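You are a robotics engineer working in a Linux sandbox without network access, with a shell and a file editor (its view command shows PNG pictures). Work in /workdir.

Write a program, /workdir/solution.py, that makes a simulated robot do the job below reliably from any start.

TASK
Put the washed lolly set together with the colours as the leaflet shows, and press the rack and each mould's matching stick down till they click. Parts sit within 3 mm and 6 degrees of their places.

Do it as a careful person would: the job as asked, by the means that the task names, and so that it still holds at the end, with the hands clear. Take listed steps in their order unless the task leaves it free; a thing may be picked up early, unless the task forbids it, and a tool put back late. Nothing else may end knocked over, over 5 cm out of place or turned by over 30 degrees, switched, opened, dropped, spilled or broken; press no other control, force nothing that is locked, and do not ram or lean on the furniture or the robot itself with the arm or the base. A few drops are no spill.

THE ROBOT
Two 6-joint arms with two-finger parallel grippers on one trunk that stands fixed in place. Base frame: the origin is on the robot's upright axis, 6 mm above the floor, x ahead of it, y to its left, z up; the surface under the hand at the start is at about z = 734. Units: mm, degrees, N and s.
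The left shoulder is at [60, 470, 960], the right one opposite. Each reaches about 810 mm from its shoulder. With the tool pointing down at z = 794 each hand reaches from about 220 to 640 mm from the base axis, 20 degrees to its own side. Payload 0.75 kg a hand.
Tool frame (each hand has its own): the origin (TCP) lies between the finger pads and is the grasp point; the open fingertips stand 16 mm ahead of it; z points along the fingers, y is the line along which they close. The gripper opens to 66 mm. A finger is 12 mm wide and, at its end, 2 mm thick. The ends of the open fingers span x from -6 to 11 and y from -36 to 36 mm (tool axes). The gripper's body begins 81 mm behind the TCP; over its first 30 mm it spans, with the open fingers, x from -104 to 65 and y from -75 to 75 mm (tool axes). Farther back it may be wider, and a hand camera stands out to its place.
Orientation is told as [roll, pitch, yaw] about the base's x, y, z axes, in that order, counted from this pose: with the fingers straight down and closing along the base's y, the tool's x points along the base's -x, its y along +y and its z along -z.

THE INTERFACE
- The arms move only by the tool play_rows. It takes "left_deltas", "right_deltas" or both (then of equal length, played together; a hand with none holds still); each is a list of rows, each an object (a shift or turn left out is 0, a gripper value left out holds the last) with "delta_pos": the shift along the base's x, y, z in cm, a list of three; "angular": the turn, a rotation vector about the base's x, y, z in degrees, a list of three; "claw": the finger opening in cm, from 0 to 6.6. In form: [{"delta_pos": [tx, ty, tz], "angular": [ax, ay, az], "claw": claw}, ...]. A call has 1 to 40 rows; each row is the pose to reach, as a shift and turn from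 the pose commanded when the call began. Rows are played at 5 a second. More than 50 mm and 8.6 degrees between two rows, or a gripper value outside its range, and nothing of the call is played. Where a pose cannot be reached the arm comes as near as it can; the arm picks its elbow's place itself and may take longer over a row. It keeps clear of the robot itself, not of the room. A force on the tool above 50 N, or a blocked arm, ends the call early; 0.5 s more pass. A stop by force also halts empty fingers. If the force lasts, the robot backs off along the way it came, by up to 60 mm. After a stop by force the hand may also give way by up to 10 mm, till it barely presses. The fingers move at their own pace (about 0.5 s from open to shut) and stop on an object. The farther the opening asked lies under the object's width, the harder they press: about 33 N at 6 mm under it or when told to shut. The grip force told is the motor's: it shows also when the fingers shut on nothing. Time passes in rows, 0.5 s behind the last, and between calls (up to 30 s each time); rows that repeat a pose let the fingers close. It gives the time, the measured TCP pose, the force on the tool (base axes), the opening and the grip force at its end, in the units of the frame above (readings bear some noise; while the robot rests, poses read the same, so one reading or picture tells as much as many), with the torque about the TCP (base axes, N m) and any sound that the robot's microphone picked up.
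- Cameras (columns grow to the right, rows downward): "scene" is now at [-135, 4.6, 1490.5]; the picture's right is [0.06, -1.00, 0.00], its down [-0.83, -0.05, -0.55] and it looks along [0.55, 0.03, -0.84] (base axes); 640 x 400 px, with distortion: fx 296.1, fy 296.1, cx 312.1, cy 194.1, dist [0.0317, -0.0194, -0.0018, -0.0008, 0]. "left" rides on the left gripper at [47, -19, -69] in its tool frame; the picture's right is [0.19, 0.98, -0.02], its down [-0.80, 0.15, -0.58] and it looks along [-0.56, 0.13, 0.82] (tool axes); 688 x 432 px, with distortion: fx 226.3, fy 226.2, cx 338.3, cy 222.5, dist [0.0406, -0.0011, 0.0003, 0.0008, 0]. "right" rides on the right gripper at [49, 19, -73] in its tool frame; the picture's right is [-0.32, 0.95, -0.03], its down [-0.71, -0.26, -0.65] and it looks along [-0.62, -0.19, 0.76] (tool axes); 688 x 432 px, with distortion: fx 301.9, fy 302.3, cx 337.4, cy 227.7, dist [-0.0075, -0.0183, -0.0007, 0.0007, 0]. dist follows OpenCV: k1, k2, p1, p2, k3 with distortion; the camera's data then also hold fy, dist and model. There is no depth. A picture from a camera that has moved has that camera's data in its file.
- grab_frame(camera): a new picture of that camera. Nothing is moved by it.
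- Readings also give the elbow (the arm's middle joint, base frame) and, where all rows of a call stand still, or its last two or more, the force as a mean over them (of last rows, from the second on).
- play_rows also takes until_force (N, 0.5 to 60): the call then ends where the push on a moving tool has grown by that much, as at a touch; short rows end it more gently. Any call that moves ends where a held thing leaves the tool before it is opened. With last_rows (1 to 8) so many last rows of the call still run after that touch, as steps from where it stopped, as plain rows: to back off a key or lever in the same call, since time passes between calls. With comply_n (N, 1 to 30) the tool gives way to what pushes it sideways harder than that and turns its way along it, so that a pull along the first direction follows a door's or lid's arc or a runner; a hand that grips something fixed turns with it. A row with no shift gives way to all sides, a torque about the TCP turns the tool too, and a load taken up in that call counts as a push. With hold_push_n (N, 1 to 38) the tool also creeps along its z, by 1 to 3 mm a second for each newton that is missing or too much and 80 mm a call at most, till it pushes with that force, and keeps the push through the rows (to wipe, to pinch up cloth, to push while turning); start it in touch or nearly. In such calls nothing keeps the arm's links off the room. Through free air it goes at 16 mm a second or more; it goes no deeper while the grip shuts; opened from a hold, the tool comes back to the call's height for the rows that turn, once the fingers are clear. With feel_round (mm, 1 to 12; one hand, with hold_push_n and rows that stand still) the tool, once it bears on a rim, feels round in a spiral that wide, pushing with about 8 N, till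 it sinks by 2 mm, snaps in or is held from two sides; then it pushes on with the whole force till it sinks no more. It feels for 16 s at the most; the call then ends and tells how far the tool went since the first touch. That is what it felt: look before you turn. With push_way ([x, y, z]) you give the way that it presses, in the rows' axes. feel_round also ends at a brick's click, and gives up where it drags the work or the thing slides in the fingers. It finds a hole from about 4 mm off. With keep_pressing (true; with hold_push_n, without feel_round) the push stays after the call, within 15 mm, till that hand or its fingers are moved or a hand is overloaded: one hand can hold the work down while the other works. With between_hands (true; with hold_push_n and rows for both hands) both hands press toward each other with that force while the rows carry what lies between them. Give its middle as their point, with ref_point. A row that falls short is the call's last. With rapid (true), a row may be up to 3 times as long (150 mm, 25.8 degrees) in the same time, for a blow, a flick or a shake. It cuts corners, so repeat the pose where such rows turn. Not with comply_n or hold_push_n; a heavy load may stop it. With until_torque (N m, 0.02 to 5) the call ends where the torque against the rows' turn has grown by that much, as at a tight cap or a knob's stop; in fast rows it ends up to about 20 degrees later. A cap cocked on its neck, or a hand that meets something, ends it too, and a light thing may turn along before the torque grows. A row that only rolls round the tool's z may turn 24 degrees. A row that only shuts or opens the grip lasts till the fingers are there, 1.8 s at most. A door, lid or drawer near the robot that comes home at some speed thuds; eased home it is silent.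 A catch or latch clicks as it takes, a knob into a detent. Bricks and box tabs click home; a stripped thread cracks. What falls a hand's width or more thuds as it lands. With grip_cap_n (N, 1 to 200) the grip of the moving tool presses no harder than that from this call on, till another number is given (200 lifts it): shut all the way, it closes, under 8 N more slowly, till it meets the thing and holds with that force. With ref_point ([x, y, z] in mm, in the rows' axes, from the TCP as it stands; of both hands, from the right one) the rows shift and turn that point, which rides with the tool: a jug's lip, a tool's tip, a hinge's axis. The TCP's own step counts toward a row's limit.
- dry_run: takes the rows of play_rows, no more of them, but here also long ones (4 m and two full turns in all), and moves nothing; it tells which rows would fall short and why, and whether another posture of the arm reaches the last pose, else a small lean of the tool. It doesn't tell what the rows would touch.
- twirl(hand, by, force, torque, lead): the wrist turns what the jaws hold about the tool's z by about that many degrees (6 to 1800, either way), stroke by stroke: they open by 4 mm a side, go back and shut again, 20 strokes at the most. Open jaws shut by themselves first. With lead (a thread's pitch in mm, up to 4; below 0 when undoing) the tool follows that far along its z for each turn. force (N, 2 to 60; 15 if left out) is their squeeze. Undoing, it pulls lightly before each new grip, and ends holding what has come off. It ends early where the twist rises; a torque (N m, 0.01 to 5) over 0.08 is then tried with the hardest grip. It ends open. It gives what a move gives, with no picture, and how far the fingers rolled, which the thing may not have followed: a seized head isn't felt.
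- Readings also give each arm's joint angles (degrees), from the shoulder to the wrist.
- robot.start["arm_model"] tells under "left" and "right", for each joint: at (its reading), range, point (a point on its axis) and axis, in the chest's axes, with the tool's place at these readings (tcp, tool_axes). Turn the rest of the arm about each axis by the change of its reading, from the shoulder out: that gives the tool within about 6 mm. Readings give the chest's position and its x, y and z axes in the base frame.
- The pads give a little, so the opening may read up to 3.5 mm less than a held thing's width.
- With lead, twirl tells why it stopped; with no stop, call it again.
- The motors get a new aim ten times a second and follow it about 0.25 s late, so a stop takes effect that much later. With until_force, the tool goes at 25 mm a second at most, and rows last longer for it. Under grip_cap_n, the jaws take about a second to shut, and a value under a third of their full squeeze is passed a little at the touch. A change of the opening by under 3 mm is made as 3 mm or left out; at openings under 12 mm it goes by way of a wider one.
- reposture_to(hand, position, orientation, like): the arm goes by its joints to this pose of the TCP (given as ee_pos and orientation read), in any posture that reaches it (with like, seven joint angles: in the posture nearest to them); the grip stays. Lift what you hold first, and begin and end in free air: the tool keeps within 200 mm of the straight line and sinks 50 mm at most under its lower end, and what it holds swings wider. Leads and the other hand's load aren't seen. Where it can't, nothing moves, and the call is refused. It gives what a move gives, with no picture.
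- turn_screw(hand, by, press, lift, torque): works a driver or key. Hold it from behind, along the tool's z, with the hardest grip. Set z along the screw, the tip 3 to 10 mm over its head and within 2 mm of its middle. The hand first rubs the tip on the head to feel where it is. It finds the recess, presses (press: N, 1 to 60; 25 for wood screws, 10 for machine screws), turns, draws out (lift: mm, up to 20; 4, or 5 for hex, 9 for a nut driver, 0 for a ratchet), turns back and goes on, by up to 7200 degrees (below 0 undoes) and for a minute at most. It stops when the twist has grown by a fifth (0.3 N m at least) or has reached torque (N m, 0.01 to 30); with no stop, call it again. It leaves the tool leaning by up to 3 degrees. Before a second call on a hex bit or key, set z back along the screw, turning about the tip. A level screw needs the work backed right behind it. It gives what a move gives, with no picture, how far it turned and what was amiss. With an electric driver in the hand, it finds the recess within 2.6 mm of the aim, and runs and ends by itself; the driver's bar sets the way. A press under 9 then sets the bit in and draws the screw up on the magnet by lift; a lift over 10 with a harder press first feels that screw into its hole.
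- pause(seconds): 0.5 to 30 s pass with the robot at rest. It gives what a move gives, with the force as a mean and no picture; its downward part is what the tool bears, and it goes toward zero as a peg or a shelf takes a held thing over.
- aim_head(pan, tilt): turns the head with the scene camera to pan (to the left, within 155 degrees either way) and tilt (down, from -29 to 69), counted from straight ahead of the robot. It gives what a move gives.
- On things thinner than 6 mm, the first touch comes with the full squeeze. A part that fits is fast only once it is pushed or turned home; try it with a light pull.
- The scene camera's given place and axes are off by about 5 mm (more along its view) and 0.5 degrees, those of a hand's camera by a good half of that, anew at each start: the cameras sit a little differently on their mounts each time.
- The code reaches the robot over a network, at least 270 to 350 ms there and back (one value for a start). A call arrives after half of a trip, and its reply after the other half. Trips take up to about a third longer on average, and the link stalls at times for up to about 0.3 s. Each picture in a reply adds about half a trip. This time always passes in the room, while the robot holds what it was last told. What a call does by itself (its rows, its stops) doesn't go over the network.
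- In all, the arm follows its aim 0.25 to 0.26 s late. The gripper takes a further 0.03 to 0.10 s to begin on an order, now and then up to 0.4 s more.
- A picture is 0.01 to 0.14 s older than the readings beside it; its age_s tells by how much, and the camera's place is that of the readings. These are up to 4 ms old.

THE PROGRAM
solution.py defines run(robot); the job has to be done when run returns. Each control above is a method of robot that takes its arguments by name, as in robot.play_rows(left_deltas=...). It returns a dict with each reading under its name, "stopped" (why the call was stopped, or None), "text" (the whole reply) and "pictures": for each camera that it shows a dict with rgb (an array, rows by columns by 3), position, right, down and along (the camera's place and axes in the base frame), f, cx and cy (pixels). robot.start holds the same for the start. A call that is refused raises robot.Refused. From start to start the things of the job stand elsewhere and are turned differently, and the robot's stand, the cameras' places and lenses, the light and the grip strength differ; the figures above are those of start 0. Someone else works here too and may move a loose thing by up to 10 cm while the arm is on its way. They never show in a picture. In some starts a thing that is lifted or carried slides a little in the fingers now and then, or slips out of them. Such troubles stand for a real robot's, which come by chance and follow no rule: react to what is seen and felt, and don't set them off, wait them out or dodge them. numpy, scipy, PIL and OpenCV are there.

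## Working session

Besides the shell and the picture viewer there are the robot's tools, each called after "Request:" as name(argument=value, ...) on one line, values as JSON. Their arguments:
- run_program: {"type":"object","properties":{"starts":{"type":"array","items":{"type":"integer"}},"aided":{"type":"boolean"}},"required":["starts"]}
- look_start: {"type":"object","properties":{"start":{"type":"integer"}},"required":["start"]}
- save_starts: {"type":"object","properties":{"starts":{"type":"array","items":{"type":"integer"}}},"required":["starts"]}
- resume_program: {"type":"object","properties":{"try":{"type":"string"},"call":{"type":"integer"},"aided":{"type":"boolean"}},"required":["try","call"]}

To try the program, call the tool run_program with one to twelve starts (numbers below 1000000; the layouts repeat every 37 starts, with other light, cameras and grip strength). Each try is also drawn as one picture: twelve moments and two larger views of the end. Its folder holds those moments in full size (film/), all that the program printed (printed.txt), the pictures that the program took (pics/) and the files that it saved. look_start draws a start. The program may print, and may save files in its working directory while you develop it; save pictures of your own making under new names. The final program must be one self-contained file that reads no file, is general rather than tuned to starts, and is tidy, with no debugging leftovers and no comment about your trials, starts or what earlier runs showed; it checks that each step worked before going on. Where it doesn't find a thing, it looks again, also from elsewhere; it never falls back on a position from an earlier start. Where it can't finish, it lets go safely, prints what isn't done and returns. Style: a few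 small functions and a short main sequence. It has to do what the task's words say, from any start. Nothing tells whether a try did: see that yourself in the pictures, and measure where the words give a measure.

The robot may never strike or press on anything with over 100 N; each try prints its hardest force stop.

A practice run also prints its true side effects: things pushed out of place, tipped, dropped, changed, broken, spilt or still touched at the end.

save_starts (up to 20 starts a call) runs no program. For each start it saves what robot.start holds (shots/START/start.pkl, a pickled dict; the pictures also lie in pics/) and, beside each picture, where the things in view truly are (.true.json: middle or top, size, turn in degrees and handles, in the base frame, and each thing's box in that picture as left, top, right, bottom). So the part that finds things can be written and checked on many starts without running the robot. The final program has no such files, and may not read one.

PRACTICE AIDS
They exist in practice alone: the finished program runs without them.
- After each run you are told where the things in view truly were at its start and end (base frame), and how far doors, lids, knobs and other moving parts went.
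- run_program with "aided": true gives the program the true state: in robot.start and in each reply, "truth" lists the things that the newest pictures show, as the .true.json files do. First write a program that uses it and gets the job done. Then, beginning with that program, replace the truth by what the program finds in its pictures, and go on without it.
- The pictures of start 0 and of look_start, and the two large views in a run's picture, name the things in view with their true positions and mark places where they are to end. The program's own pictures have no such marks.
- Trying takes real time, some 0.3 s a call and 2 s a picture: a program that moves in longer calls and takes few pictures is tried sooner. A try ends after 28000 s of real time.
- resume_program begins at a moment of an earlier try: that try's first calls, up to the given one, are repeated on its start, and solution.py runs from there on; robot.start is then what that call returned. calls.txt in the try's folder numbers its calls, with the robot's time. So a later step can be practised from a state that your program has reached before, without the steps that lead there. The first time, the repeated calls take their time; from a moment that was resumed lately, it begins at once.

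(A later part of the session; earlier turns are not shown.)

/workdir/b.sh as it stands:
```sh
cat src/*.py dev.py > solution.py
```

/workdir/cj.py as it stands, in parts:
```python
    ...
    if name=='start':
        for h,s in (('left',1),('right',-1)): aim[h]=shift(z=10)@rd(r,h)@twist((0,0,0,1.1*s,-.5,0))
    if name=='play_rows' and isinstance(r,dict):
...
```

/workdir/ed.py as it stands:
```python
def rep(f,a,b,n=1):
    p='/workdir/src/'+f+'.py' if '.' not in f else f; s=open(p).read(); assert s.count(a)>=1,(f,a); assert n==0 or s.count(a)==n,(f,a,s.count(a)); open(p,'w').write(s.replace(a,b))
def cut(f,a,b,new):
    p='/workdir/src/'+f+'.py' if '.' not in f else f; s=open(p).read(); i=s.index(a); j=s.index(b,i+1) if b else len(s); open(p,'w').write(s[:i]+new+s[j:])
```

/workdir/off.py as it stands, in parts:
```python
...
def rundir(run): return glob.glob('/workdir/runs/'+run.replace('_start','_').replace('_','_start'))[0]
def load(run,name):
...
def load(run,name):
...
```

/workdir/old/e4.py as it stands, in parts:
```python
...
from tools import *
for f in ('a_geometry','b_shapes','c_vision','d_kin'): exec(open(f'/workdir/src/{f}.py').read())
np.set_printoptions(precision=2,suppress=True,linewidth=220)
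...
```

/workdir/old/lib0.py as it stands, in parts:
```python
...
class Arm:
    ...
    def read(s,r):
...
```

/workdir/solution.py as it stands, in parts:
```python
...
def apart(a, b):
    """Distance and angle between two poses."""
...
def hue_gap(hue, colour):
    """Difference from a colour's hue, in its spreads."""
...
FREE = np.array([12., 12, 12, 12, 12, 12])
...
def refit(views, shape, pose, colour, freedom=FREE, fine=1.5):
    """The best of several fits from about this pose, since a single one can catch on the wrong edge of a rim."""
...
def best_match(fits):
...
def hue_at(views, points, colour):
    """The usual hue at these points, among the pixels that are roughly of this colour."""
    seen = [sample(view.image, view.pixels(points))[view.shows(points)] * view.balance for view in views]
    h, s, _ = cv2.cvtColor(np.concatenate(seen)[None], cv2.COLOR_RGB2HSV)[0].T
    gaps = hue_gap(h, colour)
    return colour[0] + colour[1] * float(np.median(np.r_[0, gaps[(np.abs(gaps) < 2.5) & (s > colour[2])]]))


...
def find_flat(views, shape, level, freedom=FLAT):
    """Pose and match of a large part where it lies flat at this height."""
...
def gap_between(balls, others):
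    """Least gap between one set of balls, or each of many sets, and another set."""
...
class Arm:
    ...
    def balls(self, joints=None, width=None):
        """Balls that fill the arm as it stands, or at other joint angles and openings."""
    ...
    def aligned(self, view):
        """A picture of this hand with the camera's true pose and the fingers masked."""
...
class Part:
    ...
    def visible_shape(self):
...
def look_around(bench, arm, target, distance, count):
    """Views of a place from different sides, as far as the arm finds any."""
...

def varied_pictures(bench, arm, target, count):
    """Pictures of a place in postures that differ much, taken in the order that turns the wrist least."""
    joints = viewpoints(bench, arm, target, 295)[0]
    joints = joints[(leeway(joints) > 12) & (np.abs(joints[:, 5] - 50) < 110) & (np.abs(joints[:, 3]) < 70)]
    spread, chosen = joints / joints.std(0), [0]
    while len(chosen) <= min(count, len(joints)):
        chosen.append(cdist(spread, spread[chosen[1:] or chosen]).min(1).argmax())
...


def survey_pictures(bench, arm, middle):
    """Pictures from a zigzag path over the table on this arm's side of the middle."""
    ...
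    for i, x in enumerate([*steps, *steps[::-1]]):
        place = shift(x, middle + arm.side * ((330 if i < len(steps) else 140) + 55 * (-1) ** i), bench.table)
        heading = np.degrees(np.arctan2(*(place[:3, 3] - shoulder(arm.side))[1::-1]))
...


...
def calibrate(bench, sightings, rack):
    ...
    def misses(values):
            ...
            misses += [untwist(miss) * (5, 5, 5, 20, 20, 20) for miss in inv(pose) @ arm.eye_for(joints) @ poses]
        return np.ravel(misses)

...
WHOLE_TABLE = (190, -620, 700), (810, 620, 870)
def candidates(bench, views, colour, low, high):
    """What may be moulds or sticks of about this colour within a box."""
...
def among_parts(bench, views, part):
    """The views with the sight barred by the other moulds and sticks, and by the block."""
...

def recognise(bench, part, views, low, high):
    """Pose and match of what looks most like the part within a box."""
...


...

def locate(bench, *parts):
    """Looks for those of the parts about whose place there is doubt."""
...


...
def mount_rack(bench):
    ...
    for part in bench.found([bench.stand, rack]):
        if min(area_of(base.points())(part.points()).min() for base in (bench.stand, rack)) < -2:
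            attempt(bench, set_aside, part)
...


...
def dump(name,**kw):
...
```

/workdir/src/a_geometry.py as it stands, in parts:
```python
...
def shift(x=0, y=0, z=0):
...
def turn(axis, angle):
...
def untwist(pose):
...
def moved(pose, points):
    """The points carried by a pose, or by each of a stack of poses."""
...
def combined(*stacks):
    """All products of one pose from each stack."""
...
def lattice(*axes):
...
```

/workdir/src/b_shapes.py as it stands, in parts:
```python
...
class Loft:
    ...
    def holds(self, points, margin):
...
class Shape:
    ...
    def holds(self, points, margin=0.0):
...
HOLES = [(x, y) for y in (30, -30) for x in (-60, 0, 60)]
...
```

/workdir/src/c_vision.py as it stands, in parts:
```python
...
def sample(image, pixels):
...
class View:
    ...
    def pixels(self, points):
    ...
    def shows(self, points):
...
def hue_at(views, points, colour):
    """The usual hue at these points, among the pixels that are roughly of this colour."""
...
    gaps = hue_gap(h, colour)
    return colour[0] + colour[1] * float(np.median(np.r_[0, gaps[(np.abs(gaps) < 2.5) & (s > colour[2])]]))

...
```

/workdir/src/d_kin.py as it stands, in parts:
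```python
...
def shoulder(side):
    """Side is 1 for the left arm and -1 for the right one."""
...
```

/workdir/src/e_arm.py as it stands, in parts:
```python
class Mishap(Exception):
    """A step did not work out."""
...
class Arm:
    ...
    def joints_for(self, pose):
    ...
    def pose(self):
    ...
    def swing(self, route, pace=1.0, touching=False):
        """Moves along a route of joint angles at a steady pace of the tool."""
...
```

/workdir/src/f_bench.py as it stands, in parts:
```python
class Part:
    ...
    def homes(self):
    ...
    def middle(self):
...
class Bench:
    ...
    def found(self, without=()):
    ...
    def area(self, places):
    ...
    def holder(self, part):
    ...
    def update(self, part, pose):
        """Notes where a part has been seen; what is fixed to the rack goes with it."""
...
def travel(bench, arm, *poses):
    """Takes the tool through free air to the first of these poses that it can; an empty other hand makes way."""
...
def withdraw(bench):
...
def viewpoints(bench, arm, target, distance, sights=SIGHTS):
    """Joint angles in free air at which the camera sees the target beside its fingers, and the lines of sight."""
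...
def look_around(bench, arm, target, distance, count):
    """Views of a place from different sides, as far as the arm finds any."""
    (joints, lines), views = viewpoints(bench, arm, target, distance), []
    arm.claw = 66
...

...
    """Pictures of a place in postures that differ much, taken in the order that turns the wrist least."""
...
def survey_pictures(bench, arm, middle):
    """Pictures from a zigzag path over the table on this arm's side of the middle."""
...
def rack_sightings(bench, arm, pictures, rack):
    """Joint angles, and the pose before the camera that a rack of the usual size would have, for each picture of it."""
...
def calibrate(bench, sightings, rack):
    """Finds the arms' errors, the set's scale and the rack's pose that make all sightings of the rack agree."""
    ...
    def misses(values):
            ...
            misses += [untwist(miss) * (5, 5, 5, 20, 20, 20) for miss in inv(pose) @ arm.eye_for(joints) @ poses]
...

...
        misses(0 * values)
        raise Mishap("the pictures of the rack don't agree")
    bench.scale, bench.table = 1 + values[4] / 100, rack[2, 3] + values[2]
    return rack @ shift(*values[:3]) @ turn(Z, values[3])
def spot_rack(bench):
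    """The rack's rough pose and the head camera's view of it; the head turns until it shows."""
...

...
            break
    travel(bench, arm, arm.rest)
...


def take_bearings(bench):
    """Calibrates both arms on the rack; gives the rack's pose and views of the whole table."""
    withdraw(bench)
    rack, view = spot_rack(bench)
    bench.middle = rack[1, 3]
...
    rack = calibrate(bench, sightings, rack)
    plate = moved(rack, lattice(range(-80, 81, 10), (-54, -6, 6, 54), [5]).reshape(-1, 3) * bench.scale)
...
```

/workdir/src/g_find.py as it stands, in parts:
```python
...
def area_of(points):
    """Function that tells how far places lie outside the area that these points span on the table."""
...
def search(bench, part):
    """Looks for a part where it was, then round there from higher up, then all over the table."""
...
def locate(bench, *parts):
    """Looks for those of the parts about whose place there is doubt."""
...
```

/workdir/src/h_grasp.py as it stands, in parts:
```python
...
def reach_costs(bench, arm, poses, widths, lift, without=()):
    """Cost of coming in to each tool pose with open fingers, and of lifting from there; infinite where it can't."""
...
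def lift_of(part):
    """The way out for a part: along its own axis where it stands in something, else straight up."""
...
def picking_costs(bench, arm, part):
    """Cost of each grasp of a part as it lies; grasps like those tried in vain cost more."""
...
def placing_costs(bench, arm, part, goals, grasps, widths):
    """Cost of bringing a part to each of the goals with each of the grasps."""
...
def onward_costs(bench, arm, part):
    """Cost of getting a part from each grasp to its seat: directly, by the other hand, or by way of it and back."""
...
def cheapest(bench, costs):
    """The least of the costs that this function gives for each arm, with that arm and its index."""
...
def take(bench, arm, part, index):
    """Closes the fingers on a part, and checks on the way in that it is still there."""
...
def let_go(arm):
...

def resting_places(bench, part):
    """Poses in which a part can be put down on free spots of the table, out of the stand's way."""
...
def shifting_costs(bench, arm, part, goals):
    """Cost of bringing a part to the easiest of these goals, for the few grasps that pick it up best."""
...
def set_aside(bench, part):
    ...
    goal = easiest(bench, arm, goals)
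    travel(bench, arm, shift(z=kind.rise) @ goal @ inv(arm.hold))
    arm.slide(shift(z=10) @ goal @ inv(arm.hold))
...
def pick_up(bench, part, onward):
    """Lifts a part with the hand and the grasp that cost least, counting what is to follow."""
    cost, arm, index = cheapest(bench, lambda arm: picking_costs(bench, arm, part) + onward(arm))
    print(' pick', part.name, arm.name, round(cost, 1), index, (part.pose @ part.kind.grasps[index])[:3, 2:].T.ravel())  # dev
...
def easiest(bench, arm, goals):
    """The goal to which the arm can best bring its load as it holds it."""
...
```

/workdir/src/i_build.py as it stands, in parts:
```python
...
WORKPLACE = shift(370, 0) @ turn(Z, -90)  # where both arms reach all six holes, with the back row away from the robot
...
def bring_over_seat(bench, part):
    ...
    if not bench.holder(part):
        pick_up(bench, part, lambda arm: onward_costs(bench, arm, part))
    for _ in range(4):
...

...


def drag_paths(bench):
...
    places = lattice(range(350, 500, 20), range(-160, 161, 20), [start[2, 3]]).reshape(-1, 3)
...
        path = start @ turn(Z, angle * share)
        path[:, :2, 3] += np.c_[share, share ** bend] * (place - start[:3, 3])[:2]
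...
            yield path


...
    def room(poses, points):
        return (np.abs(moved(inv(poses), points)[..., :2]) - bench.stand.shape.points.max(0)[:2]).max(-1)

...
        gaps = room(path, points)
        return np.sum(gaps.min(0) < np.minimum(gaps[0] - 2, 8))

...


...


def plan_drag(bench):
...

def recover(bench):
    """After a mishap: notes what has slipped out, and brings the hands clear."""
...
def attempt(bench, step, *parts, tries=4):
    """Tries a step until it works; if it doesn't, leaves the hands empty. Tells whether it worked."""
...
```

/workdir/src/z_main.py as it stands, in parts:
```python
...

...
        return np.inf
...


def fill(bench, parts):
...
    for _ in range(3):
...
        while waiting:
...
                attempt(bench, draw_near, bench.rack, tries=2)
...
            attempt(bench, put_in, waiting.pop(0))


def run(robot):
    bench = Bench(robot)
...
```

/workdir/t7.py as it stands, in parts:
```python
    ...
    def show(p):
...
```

```bash
cd /workdir && cat > e2.py <<'E'
from ed import *
cut('i_build','def drag_paths(','def recover(','''def skew(pose):
    """The least turn that sets a pose square to the robot."""
    return 45 - (untwist(pose)[5] + 45) % 90


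def drag_paths(bench):
    """Ways over the table, as poses of the stand, to places about the workplace."""
    start, share = bench.stand.pose, np.linspace(0, 1, 13)
    places = lattice(range(350, 500, 20), range(-160, 161, 20), [start[2, 3]]).reshape(-1, 3)
    for place, angle, bend in itertools.product(places, (0, skew(start)), (1, 3)):
        path = start @ turn(Z, angle * share)
        path[:, :2, 3] += np.c_[share, share ** bend] * (place - start[:3, 3])[:2]
        if bench.area(moved(path[-1], bench.stand.shape.core)).max() < 40:
            yield path


def path_cost(bench, path, loose, fixed):
    """How bad a way of the stand is for reaching its holes and for the things about; also the parts in that way."""
    def room(poses, points):
        return (np.abs(moved(inv(poses), points)[..., :2]) - bench.stand.shape.points.max(0)[:2]).max(-1)

    def swept(points):
        gaps = room(path, points)
        return np.sum(gaps.min(0) < np.minimum(gaps[0] - 2, 8))

    holes = moved(path[-1], np.insert(HOLES, 2, 0, 1) * bench.scale)
    stretch = [(norm((holes - shoulder(side))[:, :2], axis=1).max() - 590).clip(0) ** 2 / 900 for side in (1, -1)]
    crowding = {part: 7 if swept(points) else np.clip((40 - room(path[-1], points).min()) / 6, 0, 6)
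                for part, points in loose.items()}
    cost = np.mean(stretch) + (skew(path[-1]) / 20) ** 2 + sum(crowding.values()) + swept(fixed) / 2
    return cost, [part for part in crowding if crowding[part] > 4]


def dragging_costs(bench, arm, path):
    """Cost of following the stand along a way, for each grasp of the rack."""
    kind, along = bench.rack.kind, [bench.stand] + [part for part in bench.parts if part.placed]
    costs = reach_costs(bench, arm, combined(path, bench.rack.seat, kind.grasps), np.tile(kind.widths, len(path)), 0 * Z, along)
    return costs.reshape(len(path), -1).max(0) + picking_costs(bench, arm, bench.rack)


def plan_drag(bench):
    """The best way to bring the holes within both arms' reach, and the parts in that way; None if it isn't worth it."""
    def effort(path):
        return cheapest(bench, lambda arm: dragging_costs(bench, arm, path[::4]))[0] / 4

    loose = {part: moved(part.pose, part.shape.core) for part in bench.found([bench.stand]) if not part.placed}
    fixed, stay = np.vstack([bench.clutter.data, bench.block]), bench.stand.pose[None]
    fixed, least = fixed[fixed[:, 2] <= bench.table + 6], effort(stay)
    best, plan = path_cost(bench, stay, loose, fixed)[0] - 2.5 + least, None
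    for cost, in_the_way, path in sorted(((*path_cost(bench, path, loose, fixed), path) for path in drag_paths(bench)),
                                         key=lambda option: option[0]):
        if cost + least < best and cost + effort(path) < best:
            best, plan = cost + effort(path), (path, in_the_way)
    return plan


def draw_near(bench, rack):
    """Slides the stand by a tab of the rack to where both arms reach it."""
    locate(bench, rack)
    path, in_the_way = plan_drag(bench) or (None, [])
    if path is None:
        return
    print(' drag', path[0, :2, 3], path[-1, :2, 3], round(skew(path[0])), round(skew(path[-1])), [part.name for part in in_the_way])  # dev
    for part in in_the_way:
        attempt(bench, set_aside, part)
    cost, arm, index = cheapest(bench, lambda arm: dragging_costs(bench, arm, path))
    if cost == np.inf:
        raise Mishap("the rack's tabs are out of reach")
    take(bench, arm, rack, index)
    try:
        arm.swing(arm.joints_for(shift(z=-1) @ path @ rack.seat @ inv(arm.hold)), .4, touching=True)
    finally:
        let_go(arm)
        bench.update(rack, rack.pose)
    rack.tried = []
    search(bench, rack)


''')
cut('f_bench','        return np.ravel(misses)','    bench.scale, bench.table =','''        return np.array(misses)

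    values, sound = np.zeros(41), slice(None)
    for _ in range(2):
        values = least_squares(lambda values: np.r_[misses(values)[sound].ravel(), values[5:] / usual], values,
                               loss="soft_l1", f_scale=3).x
        sound = norm(misses(values), axis=1) < 12
    print('CAL', [len(s) for s in sightings], (~sound).sum(), misses(values)[sound].std(0), values[:5])  # dev
    if sound.mean() < .7:
        misses(0 * values)
        raise Mishap("the pictures of the rack don't agree")
''')
rep('f_bench','def varied_pictures(bench, arm, target, count):','def varied_pictures(bench, arm, target, distance, count):')
rep('f_bench','viewpoints(bench, arm, target, 295)','viewpoints(bench, arm, target, distance)')
cut('f_bench','def take_bearings(','    rack = calibrate(','''def first_looks(bench, arm, rack):
    """One hand's pictures of the table and of the rack, and its sightings of the rack in them."""
    pictures = list(survey_pictures(bench, arm, bench.middle))
    for distance in (295, 345, 320):
        pictures += varied_pictures(bench, arm, rack[:3, 3], distance, 8)
        sightings = list(rack_sightings(bench, arm, pictures, rack))
        if len(sightings) >= 8:
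            break
    travel(bench, arm, arm.rest)
    if len(sightings) < 4:
        raise Mishap(f"the {arm.name} hand's camera doesn't make out the rack")
    return pictures, sightings


def take_bearings(bench):
    """Calibrates both arms on the rack; gives the rack's pose and views of the whole table."""
    withdraw(bench)
    rack, view = spot_rack(bench)
    bench.middle = rack[1, 3]
    pictures, sightings = zip(*[first_looks(bench, arm, rack) for arm in bench.arms])
''')
rep('c_vision','''    seen = [sample(view.image, view.pixels(points))[view.shows(points)] * view.balance for view in views]
    h, s, _ = cv2.cvtColor(np.concatenate(seen)[None], cv2.COLOR_RGB2HSV)[0].T
''','''    seen = [sample(view.image, view.pixels(points)) * view.shows(points)[:, None] * view.balance for view in views]
    h, s, _ = cv2.cvtColor(np.float32(seen), cv2.COLOR_RGB2HSV).T
''')
cut('z_main','def fill(','def run(','''def awkwardness(bench, part):
    """How hard it is to fetch a part now; one that lies under another counts as hard."""
    if part.pose is None:
        return np.inf
    lifted = np.concatenate([part.points() + lift_of(part) * share for share in np.arange(.1, .8, .05)])
    covered = any(other.shape.holds(moved(inv(other.pose), lifted)).any() for other in bench.found([part]))
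    return 30 * covered + cheapest(bench, lambda arm: picking_costs(bench, arm, part) + onward_costs(bench, arm, part))[0]


def fill(bench, parts):
    """Seats the parts, the handiest and the back row first; those that fail get more turns when the rest are in."""
    for _ in range(3):
        waiting = [part for part in parts if not part.placed]
        while waiting:
            if len(waiting) % 3 == 0:
                attempt(bench, draw_near, bench.rack, tries=2)
            waiting.sort(key=lambda part: awkwardness(bench, part) + 8 * (part.seat[1, 3] < 0))
            attempt(bench, put_in, waiting.pop(0))


''')
E
python e2.py; cat t7.py; cat > t25.py <<'E'
from off import *
for run in sys.argv[1:]:
    L=open(rundir(run)+'/log.txt').read(); n=[l.split()[3] for l in L.split('\n') if l.startswith('STEP draw_near')][0]
    b=load(run,'at'+n)['bench']; t=time.time(); p=plan_drag(b)
    print(run,round(time.time()-t,1),p and (p[0][0,:2,3],p[0][-1,:2,3],round(skew(p[0][0])),round(skew(p[0][-1])),[q.name for q in p[1]],cheapest(b,lambda arm:dragging_costs(b,arm,p[0]))[0]),[l for l in L.split('\n') if l.startswith(' drag')][:1])
E
OMP_NUM_THREADS=1 python t25.py 025_1 025_4 025_13 025_19 025_22 025_26 025_30 025_33
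```

```text
# offline planner check: python t7.py run...
from off import *
def first(run): return load(run,min((os.path.basename(f)[:-4] for f in glob.glob(rundir(run)+'/at[1-9]*.pkl')),key=lambda n:int(n[2:])))['bench']
def fresh(b):
    K={'rack':rack_kind(b.scale),'mould':mould_kind(b.scale),'stick':stick_kind(b.scale)}
    for p in b.parts[1:]: p.kind=K[p.kind.name]
    b.mould,b.stick=K['mould'],K['stick']; return b
if __name__=='__main__':
  for run in sys.argv[1:]:
    b=fresh(first(run)); t=time.time()
    def show(p):
        if p.pose is None: return p.name[0]+'?'
        c,a,i=cheapest(b,lambda a:picking_costs(b,a,p)+onward_costs(b,a,p)); return f"{p.name[0]}{a.name[0].upper()}{c:.0f}{'g'*int(p.kind.gives[i])}"
    o=[run]+['ON:'+p.name for p in b.found([b.stand,b.rack]) if min(area_of(x.points())(p.points()).min() for x in (b.stand,b.rack))<-2]+[show(b.rack)]
    b.rack.placed=True; b.rack.pose=nearest_turn(b.rack.homes()[0],WORKPLACE); b.update(b.rack,b.rack.pose)
    for row in (b.moulds[:3],b.moulds[3:],b.sticks[:3],b.sticks[3:]):
        pl=plan_drag(b)
        if pl:
            o.append(f"[{pl[0][-1,0,3]:.0f},{pl[0][-1,1,3]:.0f} {' '.join(p.name for p in pl[1])}]")
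            for p in pl[1]: p.pose=resting_places(b,p)[0]; o.append(str(p.pose[:2,3].round()))
            b.update(b.rack,pl[0][-1]@b.rack.seat)
        row=list(row)
        while row:
            row.sort(key=lambda p:np.inf if p.pose is None else min(picking_costs(b,a,p).min() for a in b.arms)); p=row.pop(0); o.append(show(p)); p.placed=True; p.pose=p.homes()[0]
        o.append('|')
    print(' '.join(o),round(time.time()-t),flush=True)
025_1 5.5 (array([535.42,  -6.62]), array([350.,  20.]), 1, 1, ['yellow stick'], np.float64(11.360696046766629)) [" drag [535.4  -6.6] [350.  20.] ['yellow stick']"]
025_4 4.9 (array([624.53,  45.09]), array([370., -40.]), 2, 2, ['orange mould'], np.float64(23.128414867441453)) [" drag [624.5  45.1] [370. -40.] ['orange mould']"]
025_13 5.2 (array([544.94,  46.85]), array([350.,   0.]), 3, 0, ['green stick'], np.float64(9.075852208050382)) [" drag [544.9  46.8] [350.   0.] ['green stick']"]
025_19 5.6 (array([575.84,  36.7 ]), array([350.,  40.]), 4, 0, ['green mould'], np.float64(10.319837046898012)) [" drag [575.8  36.7] [350.  40.] ['green mould']"]
025_22 7.2 (array([514.65,  -1.57]), array([370., -20.]), -12, -12, [], np.float64(9.9344229355064)) [' drag [514.7  -1.6] [350. -20.] []']
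025_26 6.4 (array([567.27,  13.44]), array([370.,   0.]), 13, 0, [], np.float64(10.071175646548472)) [' drag [567.3  13.4] [350.  20.] []']
025_30 5.5 (array([519.88,   2.8 ]), array([350.,  60.]), -3, 0, [], np.float64(9.18137425033122)) [' drag [519.9   2.8] [350.  60.] []']
025_33 5.7 (array([595.57,  26.86]), array([350.,  40.]), 12, 12, ['green mould'], np.float64(14.742069239424179)) [" drag [595.6  26.9] [350.  40.] ['green mould']"]
```

```bash
cd /workdir && python - <<'E'
s=open('t7.py').read()
i=s.index("    for row in (b.moulds[:3]")
s=s[:i]+'''    for row in (list(b.moulds),list(b.sticks)):
        while row:
            pl=len(row)%3==0 and plan_drag(b)
            if pl:
                o.append(f"[{pl[0][-1,0,3]:.0f},{pl[0][-1,1,3]:.0f} {' '.join(p.name for p in pl[1])}]")
                for p in pl[1]:
                    G=resting_places(b,p); o.append('%.0f'%cheapest(b,lambda a:picking_costs(b,a,p)+shifting_costs(b,a,p,G))[0]); p.pose=G[0]; o.append(str(p.pose[:2,3].round()))
                b.update(b.rack,pl[0][-1]@b.rack.seat)
            row.sort(key=lambda p:awkwardness(b,p)+8*(p.seat[1,3]<0)); p=row.pop(0); o.append(show(p)+'f'*int(p.seat[1,3]<0)); p.placed=True; p.pose=p.homes()[0]
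        o.append('|')
    print(' '.join(o),round(time.time()-t),flush=True)
'''
open('t7.py','w').write(s)
E
export OMP_NUM_THREADS=1; python t7.py 025_1 025_13 025_22 025_34 > o1.txt 2>&1 & python t7.py 025_26 025_4 025_19 025_33 > o2.txt 2>&1; wait; cat o1.txt o2.txt; python lg.py 025_1 | head -12
```

```text
025_1 ON:red stick rL10g [350,20 yellow stick] 10 [430. 261.] pL12 yL12 rL14 oL12f gL15f bL53f | rR11 yL23g gR17f oR22gf pR26g bR23gf | 66
025_13 ON:blue stick rL9g [350,20 green stick] 9 [330. 201.] pL12 oL12 rL13f gL13f bL25 yL22f | gL22gf bR31g yR25gf rR30gf oR43g p? | 59
025_22 rR8g [370,-20 ] oL15 pL12f yL13f bL14f gL24 rL41 | [350,20 ] oR23g gR24g rR24g pR22gf bR23gf yR23gf | 63
025_34 rR10g [390,-80 ] bR16 gL17 rL21 [390,-20 ] pL14f yL17f oL28f | gR13 bR25g rR25g yR25gf pR29gf oR29gf | 52
025_26 rL10g [370,0 ] pL12 oL13 bL13 yL13f rL20f gL33f | oR25g bR26g pR28g yR23gf gR24gf rR37gf | 87
025_4 rL13g [350,-20 orange mould] 8 [390. 200.] bL12 oL13 gL15 pL14f rL14f yL53f | gR12 bR22g oR24g pR23gf yR24gf rR25gf | 69
025_19 rL11g [350,40 green mould] 12 [570. 200.] gL13 rL13 bL15 yL12f oL13f pL50f | gR23g bR26g rR27g pR22gf yR23gf oR24gf | 60
025_33 rR16g [350,40 green mould] 8 [410. 180.] oL12 pL12f gL12f bL21 rL24 yL17f | bR12 oR23g rR24g yR22gf pR24gf gR24gf | 70
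== 025_start1
set_aside red stick 85 172.2
 pick red stick left inf 0 [-0.3 0.9 0.2 542.8 -153.2 823]
the red stick is out of the hands' reach
 search red stick 3 0.89 [540.4 -146.2 801.1] [0 0 1] 93
 pick red stick left inf 0 [-0.3 0.9 0.2 542.9 -153.2 823.2]
the red stick is out of the hands' reach
 search red stick 3 0.92 [540.4 -146.1 801.3] [0 0 1] 101
 pick red stick left inf 0 [-0.3 0.9 0.2 542.8 -153.2 823.3]
the red stick is out of the hands' reach
 search red stick 3 0.92 [540.4 -146.3 801.4] [0 0 1] 109
 pick red stick left inf 0 [-0.3 0.9 0.2 542.8 -153.2 823.4]
```

```bash
cd /workdir && cat > e3.py <<'E'
from ed import *
cut('h_grasp','def resting_places(','    travel(bench, arm, shift(z=kind.rise)','''def resting_places(bench, arm, part):
    """Poses in which an arm can put a part down on the table, out of the stand's way; and how cramped it is there."""
    spots = lattice(range(330, 620, 20), range(-400, 401, 20), [bench.table + 15]).reshape(-1, 3)
    way = np.vstack([bench.stand.points(), bench.rack.points(), moved(WORKPLACE, bench.stand.shape.points)])
    room = np.min([cKDTree(bench.points([part])).query(spots)[0], bench.clutter.query(spots)[0], area_of(way)(spots)], 0)
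    costs = (20 + norm(part.points() - part.middle(), axis=1).max() - room).clip(0)
    costs += (bench.area(spots) + 30).clip(0) ** 2 / 60 + norm(spots - part.middle(), axis=1) / 30
    costs += (norm((spots - shoulder(arm.side))[:, :2], axis=1) - 620).clip(0) / 2
    rests = part.kind.rests @ shift(*-part.shape.middle)
    rests[:, 2, 3] -= moved(rests, part.shape.points)[..., 2].min(1) + 14
    return combined([shift(*spot) for spot in spots[np.argsort(costs)[:5]]], rests), costs.min() / 2


def shifting_costs(bench, arm, part):
    """Cost of putting a part aside, for the few grasps that pick it up best."""
    few, costs = np.argsort(picking_costs(bench, arm, part))[:12], np.full(len(part.kind.grasps), np.inf)
    goals, cramp = resting_places(bench, arm, part)
    costs[few] = placing_costs(bench, arm, part, goals, part.kind.grasps[few], part.kind.widths[few]).min(0) + cramp
    return costs


def set_aside(bench, part):
    """Puts a part, from the table or from the hand, down on a free spot."""
    locate(bench, part)
    if not bench.holder(part):
        pick_up(bench, part, shifting_costs)
    arm = bench.holder(part)
    goal = easiest(bench, arm, resting_places(bench, arm, part)[0])
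''')
rep('h_grasp','shift(z=kind.rise) @ goal','shift(z=part.kind.rise) @ goal')
rep('h_grasp','picking_costs(bench, arm, part) + onward(arm))','picking_costs(bench, arm, part) + onward(bench, arm, part))')
rep('i_build','pick_up(bench, part, lambda arm: onward_costs(bench, arm, part))','pick_up(bench, part, onward_costs)')
rep('t7.py',"G=resting_places(b,p); o.append('%.0f'%cheapest(b,lambda a:picking_costs(b,a,p)+shifting_costs(b,a,p,G))[0]); p.pose=G[0]; o.append(str(p.pose[:2,3].round()))","o.append(aside(p))")
rep('t7.py',"    def show(p):","""    def aside(p):
        c,a,i=cheapest(b,lambda a:picking_costs(b,a,p)+shifting_costs(b,a,p)); G,cr=resting_places(b,a,p); p.pose=G[0]; return f"{a.name[0].upper()}{c:.0f}/{cr:.0f}{p.middle()[:2].round()}"
    def show(p):""")
rep('t7.py',"['ON:'+p.name for","['ON:'+p.name+aside(p) for")
E
python e3.py; export OMP_NUM_THREADS=1; python t7.py 025_1 025_19 > o1.txt 2>&1 & python t7.py 025_13 025_4 > o2.txt 2>&1; wait; cat o1.txt o2.txt; head -12 runs/025_start13/log.txt | cut -c1-420; cat mp.py; python mp.py 025_1 at85
```

```text
025_1 ON:red stickR36/27[ 610. -220.] rR9g [350,20 yellow stick] L16/6[430. 260.] pL12 yL12 rL14 oL12f gL15f bL53f | yL23g gR17f rR25g oR22gf pR26g bR23gf | 73
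025_19 rL11g [350,40 green mould] L15/4[570. 200.] gL13 rL13 bL15 yL12f oL13f pL50f | gR23g bR26g rR27g pR22gf yR23gf oR24gf | 63
025_13 ON:blue stickR41/23[ 490. -140.] rL9g [350,20 green stick] L19/9[330. 200.] pL12 oL12 rL13f gL13f bL25 yL22f | bR25g gL22gf yR25gf rR30gf oR43g p? | 65
025_4 rL13g [350,-20 orange mould] L12/4[390. 200.] bL12 oL13 gL15 pL14f rL14f yL53f | gR12 bR22g oR24g pR23gf yR24gf rR25gf | 72
STEP look_at_everything 0 0.0
CAL [11, 13] [0.8 0.5 1.  1.1 0.9 0.4] [-3.3  5.3  0.1  0.1  6. ]
block [np.float64(0.48), np.float64(0.99), np.float64(0.34)]
other [('mould', 275, 0.53), ('mould', 106, 0.4), ('mould', 107, 0.4)]
[('stand', 0.84), ('rack', 1.0), ('red mould', 0.83), ('orange mould', 0.93), ('yellow mould', 0.85), ('green mould', 0.9), ('blue mould', 0.64), ('purple mould', 0.8), ('red stick', 0.9), ('orange stick', 0.76), ('yellow stick', 0.93), ('green stick', 0.9), ('blue stick', 0.9), ('purple stick', 0.0)]
leaflet Counter({('purple', 'orange', 'blue', 'yellow', 'green', 'red'): 8})
STEP set_aside blue stick 82 168.7
 pick blue stick right 9.1 599 [   0.1    0.2   -1.   574.4 -121.6  758. ]
  see blue stick 1 0.97 [-0.  -0.   0.2 -0.  -0.1 -0. ] 84
  see blue stick 1 0.85 [ 0.4  0.  -0.2 -0.  -0.  -0. ] 86
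  shut right blue stick 6.9 8.1 0 [ 0.2  0.7 -0.1 -0.7  0.6 -0.1] 90 216.3
STEP seat_rack rack 97 237.8
# python mp.py run name [run name..] : map of the bench from above
from off import *
def chart(b,k=1.):
    im=np.full((int(650*k),int(1100*k),3),40,'u1'); to=lambda p:np.int32(np.c_[550-p[:,1],830-p[:,0]]*k)
    c=b.clutter.data; c=c[np.argsort(c[:,2])]; col=cv2.applyColorMap(np.uint8((c[:,2:]-b.table).clip(0,255)),cv2.COLORMAP_JET)[:,0,::-1]
    for p,q in zip(to(c),col): cv2.circle(im,tuple(p),2,tuple(map(int,q)),-1)
    for p in to(b.block): cv2.circle(im,tuple(p),0,(160,120,60))
    for part in b.found():
        q=(220,220,220) if not part.colour else tuple(int(x) for x in cv2.cvtColor(np.float32([[[part.colour[0]%360,.6,255]]]),cv2.COLOR_HSV2RGB)[0,0])
        for p in to(part.points()): cv2.circle(im,tuple(p),0,q)
    for a in b.arms:
        B=a.balls()
        for p,r in zip(to(B),B[:,3]): cv2.circle(im,tuple(p),int(r*k),(120,120,120),1)
    return im
if __name__=='__main__':
    A=sys.argv[1:]; ims=[label(chart(load(r,n)['bench'],.6),r+' '+n) for r,n in zip(A[::2],A[1::2])]; save('a',grid(ims,2))
```

View /workdir/v/a.png

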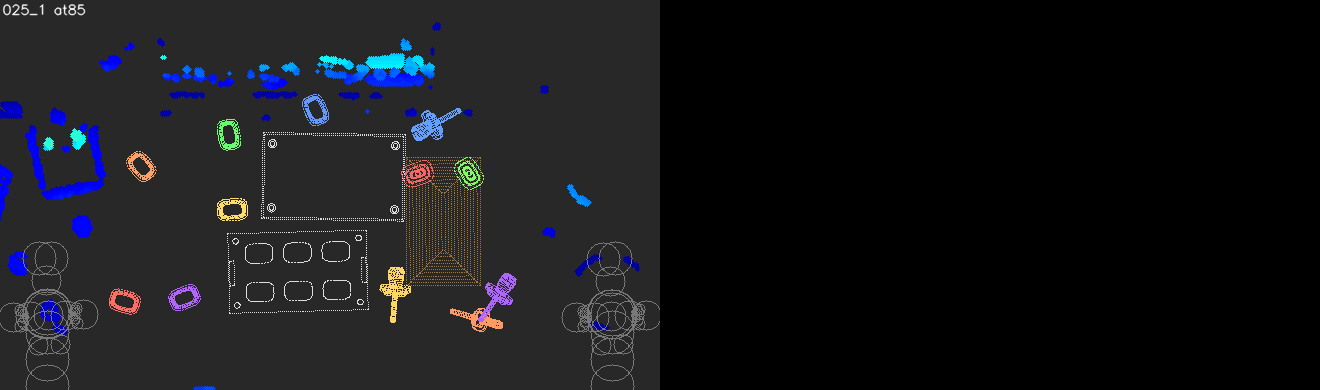

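```bash
cd /workdir && cat > e4.py <<'E'
from ed import *
cut('g_find','def recognise(','def locate(','''def recognise(bench, part, views, place, span):
    """Pose and match of what looks most like the part about a place."""
    views, best = among_parts(bench, views, part), (part.pose, 0.0)
    if not views:
        return best
    if not part.colour:
        return best_match(find_flat(views, part.shape, level, FREE) for level in (bench.table, part.pose[2, 3]))
    if part.pose is not None:
        best = refit(views, part.visible_shape(), part.pose, part.colour, fine=1)
    others = candidates(bench, views, part.colour, place - (span, span, 90), place + (span, span, 90))
    while best[1] < .72 and (seen := next(others, None)):
        if seen.kind is part.kind and abs(hue_gap(seen.colour[0], part.colour)) < .9:
            best = best_match([best, (seen.pose, seen.match)])
    return best


def likely_places(bench, part):
    """Where to look for a part and how far round: where it was, then wherever something like it shows on the table."""
    if part.pose is not None:
        yield from ((part.middle(), 70), (part.middle(), 190))
    views = [arm.aligned(view) for arm in bench.arms if not arm.load for view in survey_pictures(bench, arm)]
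    if part.colour:
        seen = candidates(bench, among_parts(bench, views, part), part.colour, *WHOLE_TABLE)
        for other in sorted(seen, key=lambda other: hue_gap(other.colour[0], part.colour) ** 2 / 6 - other.match)[:3]:
            yield other.middle(), 70
    else:
        yield recognise(bench, part, views, None, None)[0][:3, 3], 70


def search(bench, part):
    """Looks for a part from several sides, at one place after the other."""
    for place, span in likely_places(bench, part):
        if not bench.holder(part):
            place = np.r_[place[:2], bench.table + 30]
            place[2] += 50 * (bench.rack.placed and area_of(bench.rack.points())(place[None])[0] < 0)
        arm = min((arm for arm in bench.arms if not arm.load), key=lambda arm: norm(shoulder(arm.side) - place))
        if arm.other.load is not part and gap_between(np.array([[*place, 150]]), arm.other.balls()) < 0:
            travel(bench, arm.other, arm.other.rest)
        views = look_around(bench, arm, place, span + (125 if part.colour else 195), 3 if span < 100 else 4)
        pose, match = recognise(bench, part, views, place, span)
        print('  search', part.name, place, len(views), round(match, 2), pose if pose is None else pose[:3, 2:].T.ravel(), REC.n); dump(f'see{REC.n}{part.kind.name}', views=among_parts(bench, views, part), shape=part.shape, start=part.pose, pose=pose, colour=part.colour)  # dev
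        expected = part.pose is not None and apart(pose, part.pose)[0] < 15
        if match > (.58 if part.colour else .8) - .08 * expected:
            return bench.update(part, pose)
    raise Mishap(f"the {part.name} can't be found")


''')
rep('f_bench','def survey_pictures(bench, arm, middle):','def survey_pictures(bench, arm):')
rep('f_bench','shift(x, middle + arm.side','shift(x, bench.middle + arm.side')
rep('f_bench','survey_pictures(bench, arm, bench.middle)','survey_pictures(bench, arm)')
rep('z_main','''        if min(area_of(base.points())(part.points()).min() for base in (bench.stand, rack)) < -2:''',
'''        if any(area_of(base.points())(part.points()).min() < -edge for base, edge in ((bench.stand, 6), (rack, 2))):''')
E
python e4.py; sed -i 's/aim\[h\]=shift(z=10)@rd(r,h)@twist((0,0,0,1.1\*s,-.5,0))/aim[h]=tool_pose(s,joint_angles(s,rd(r,h))-(0,1.05,.3,0,0,0))/' cj.py; sh b.sh; python -c "import solution" && python -m pyflakes solution.py 2>&1 | head
```

```text
python3.13: No module named pyflakes
```

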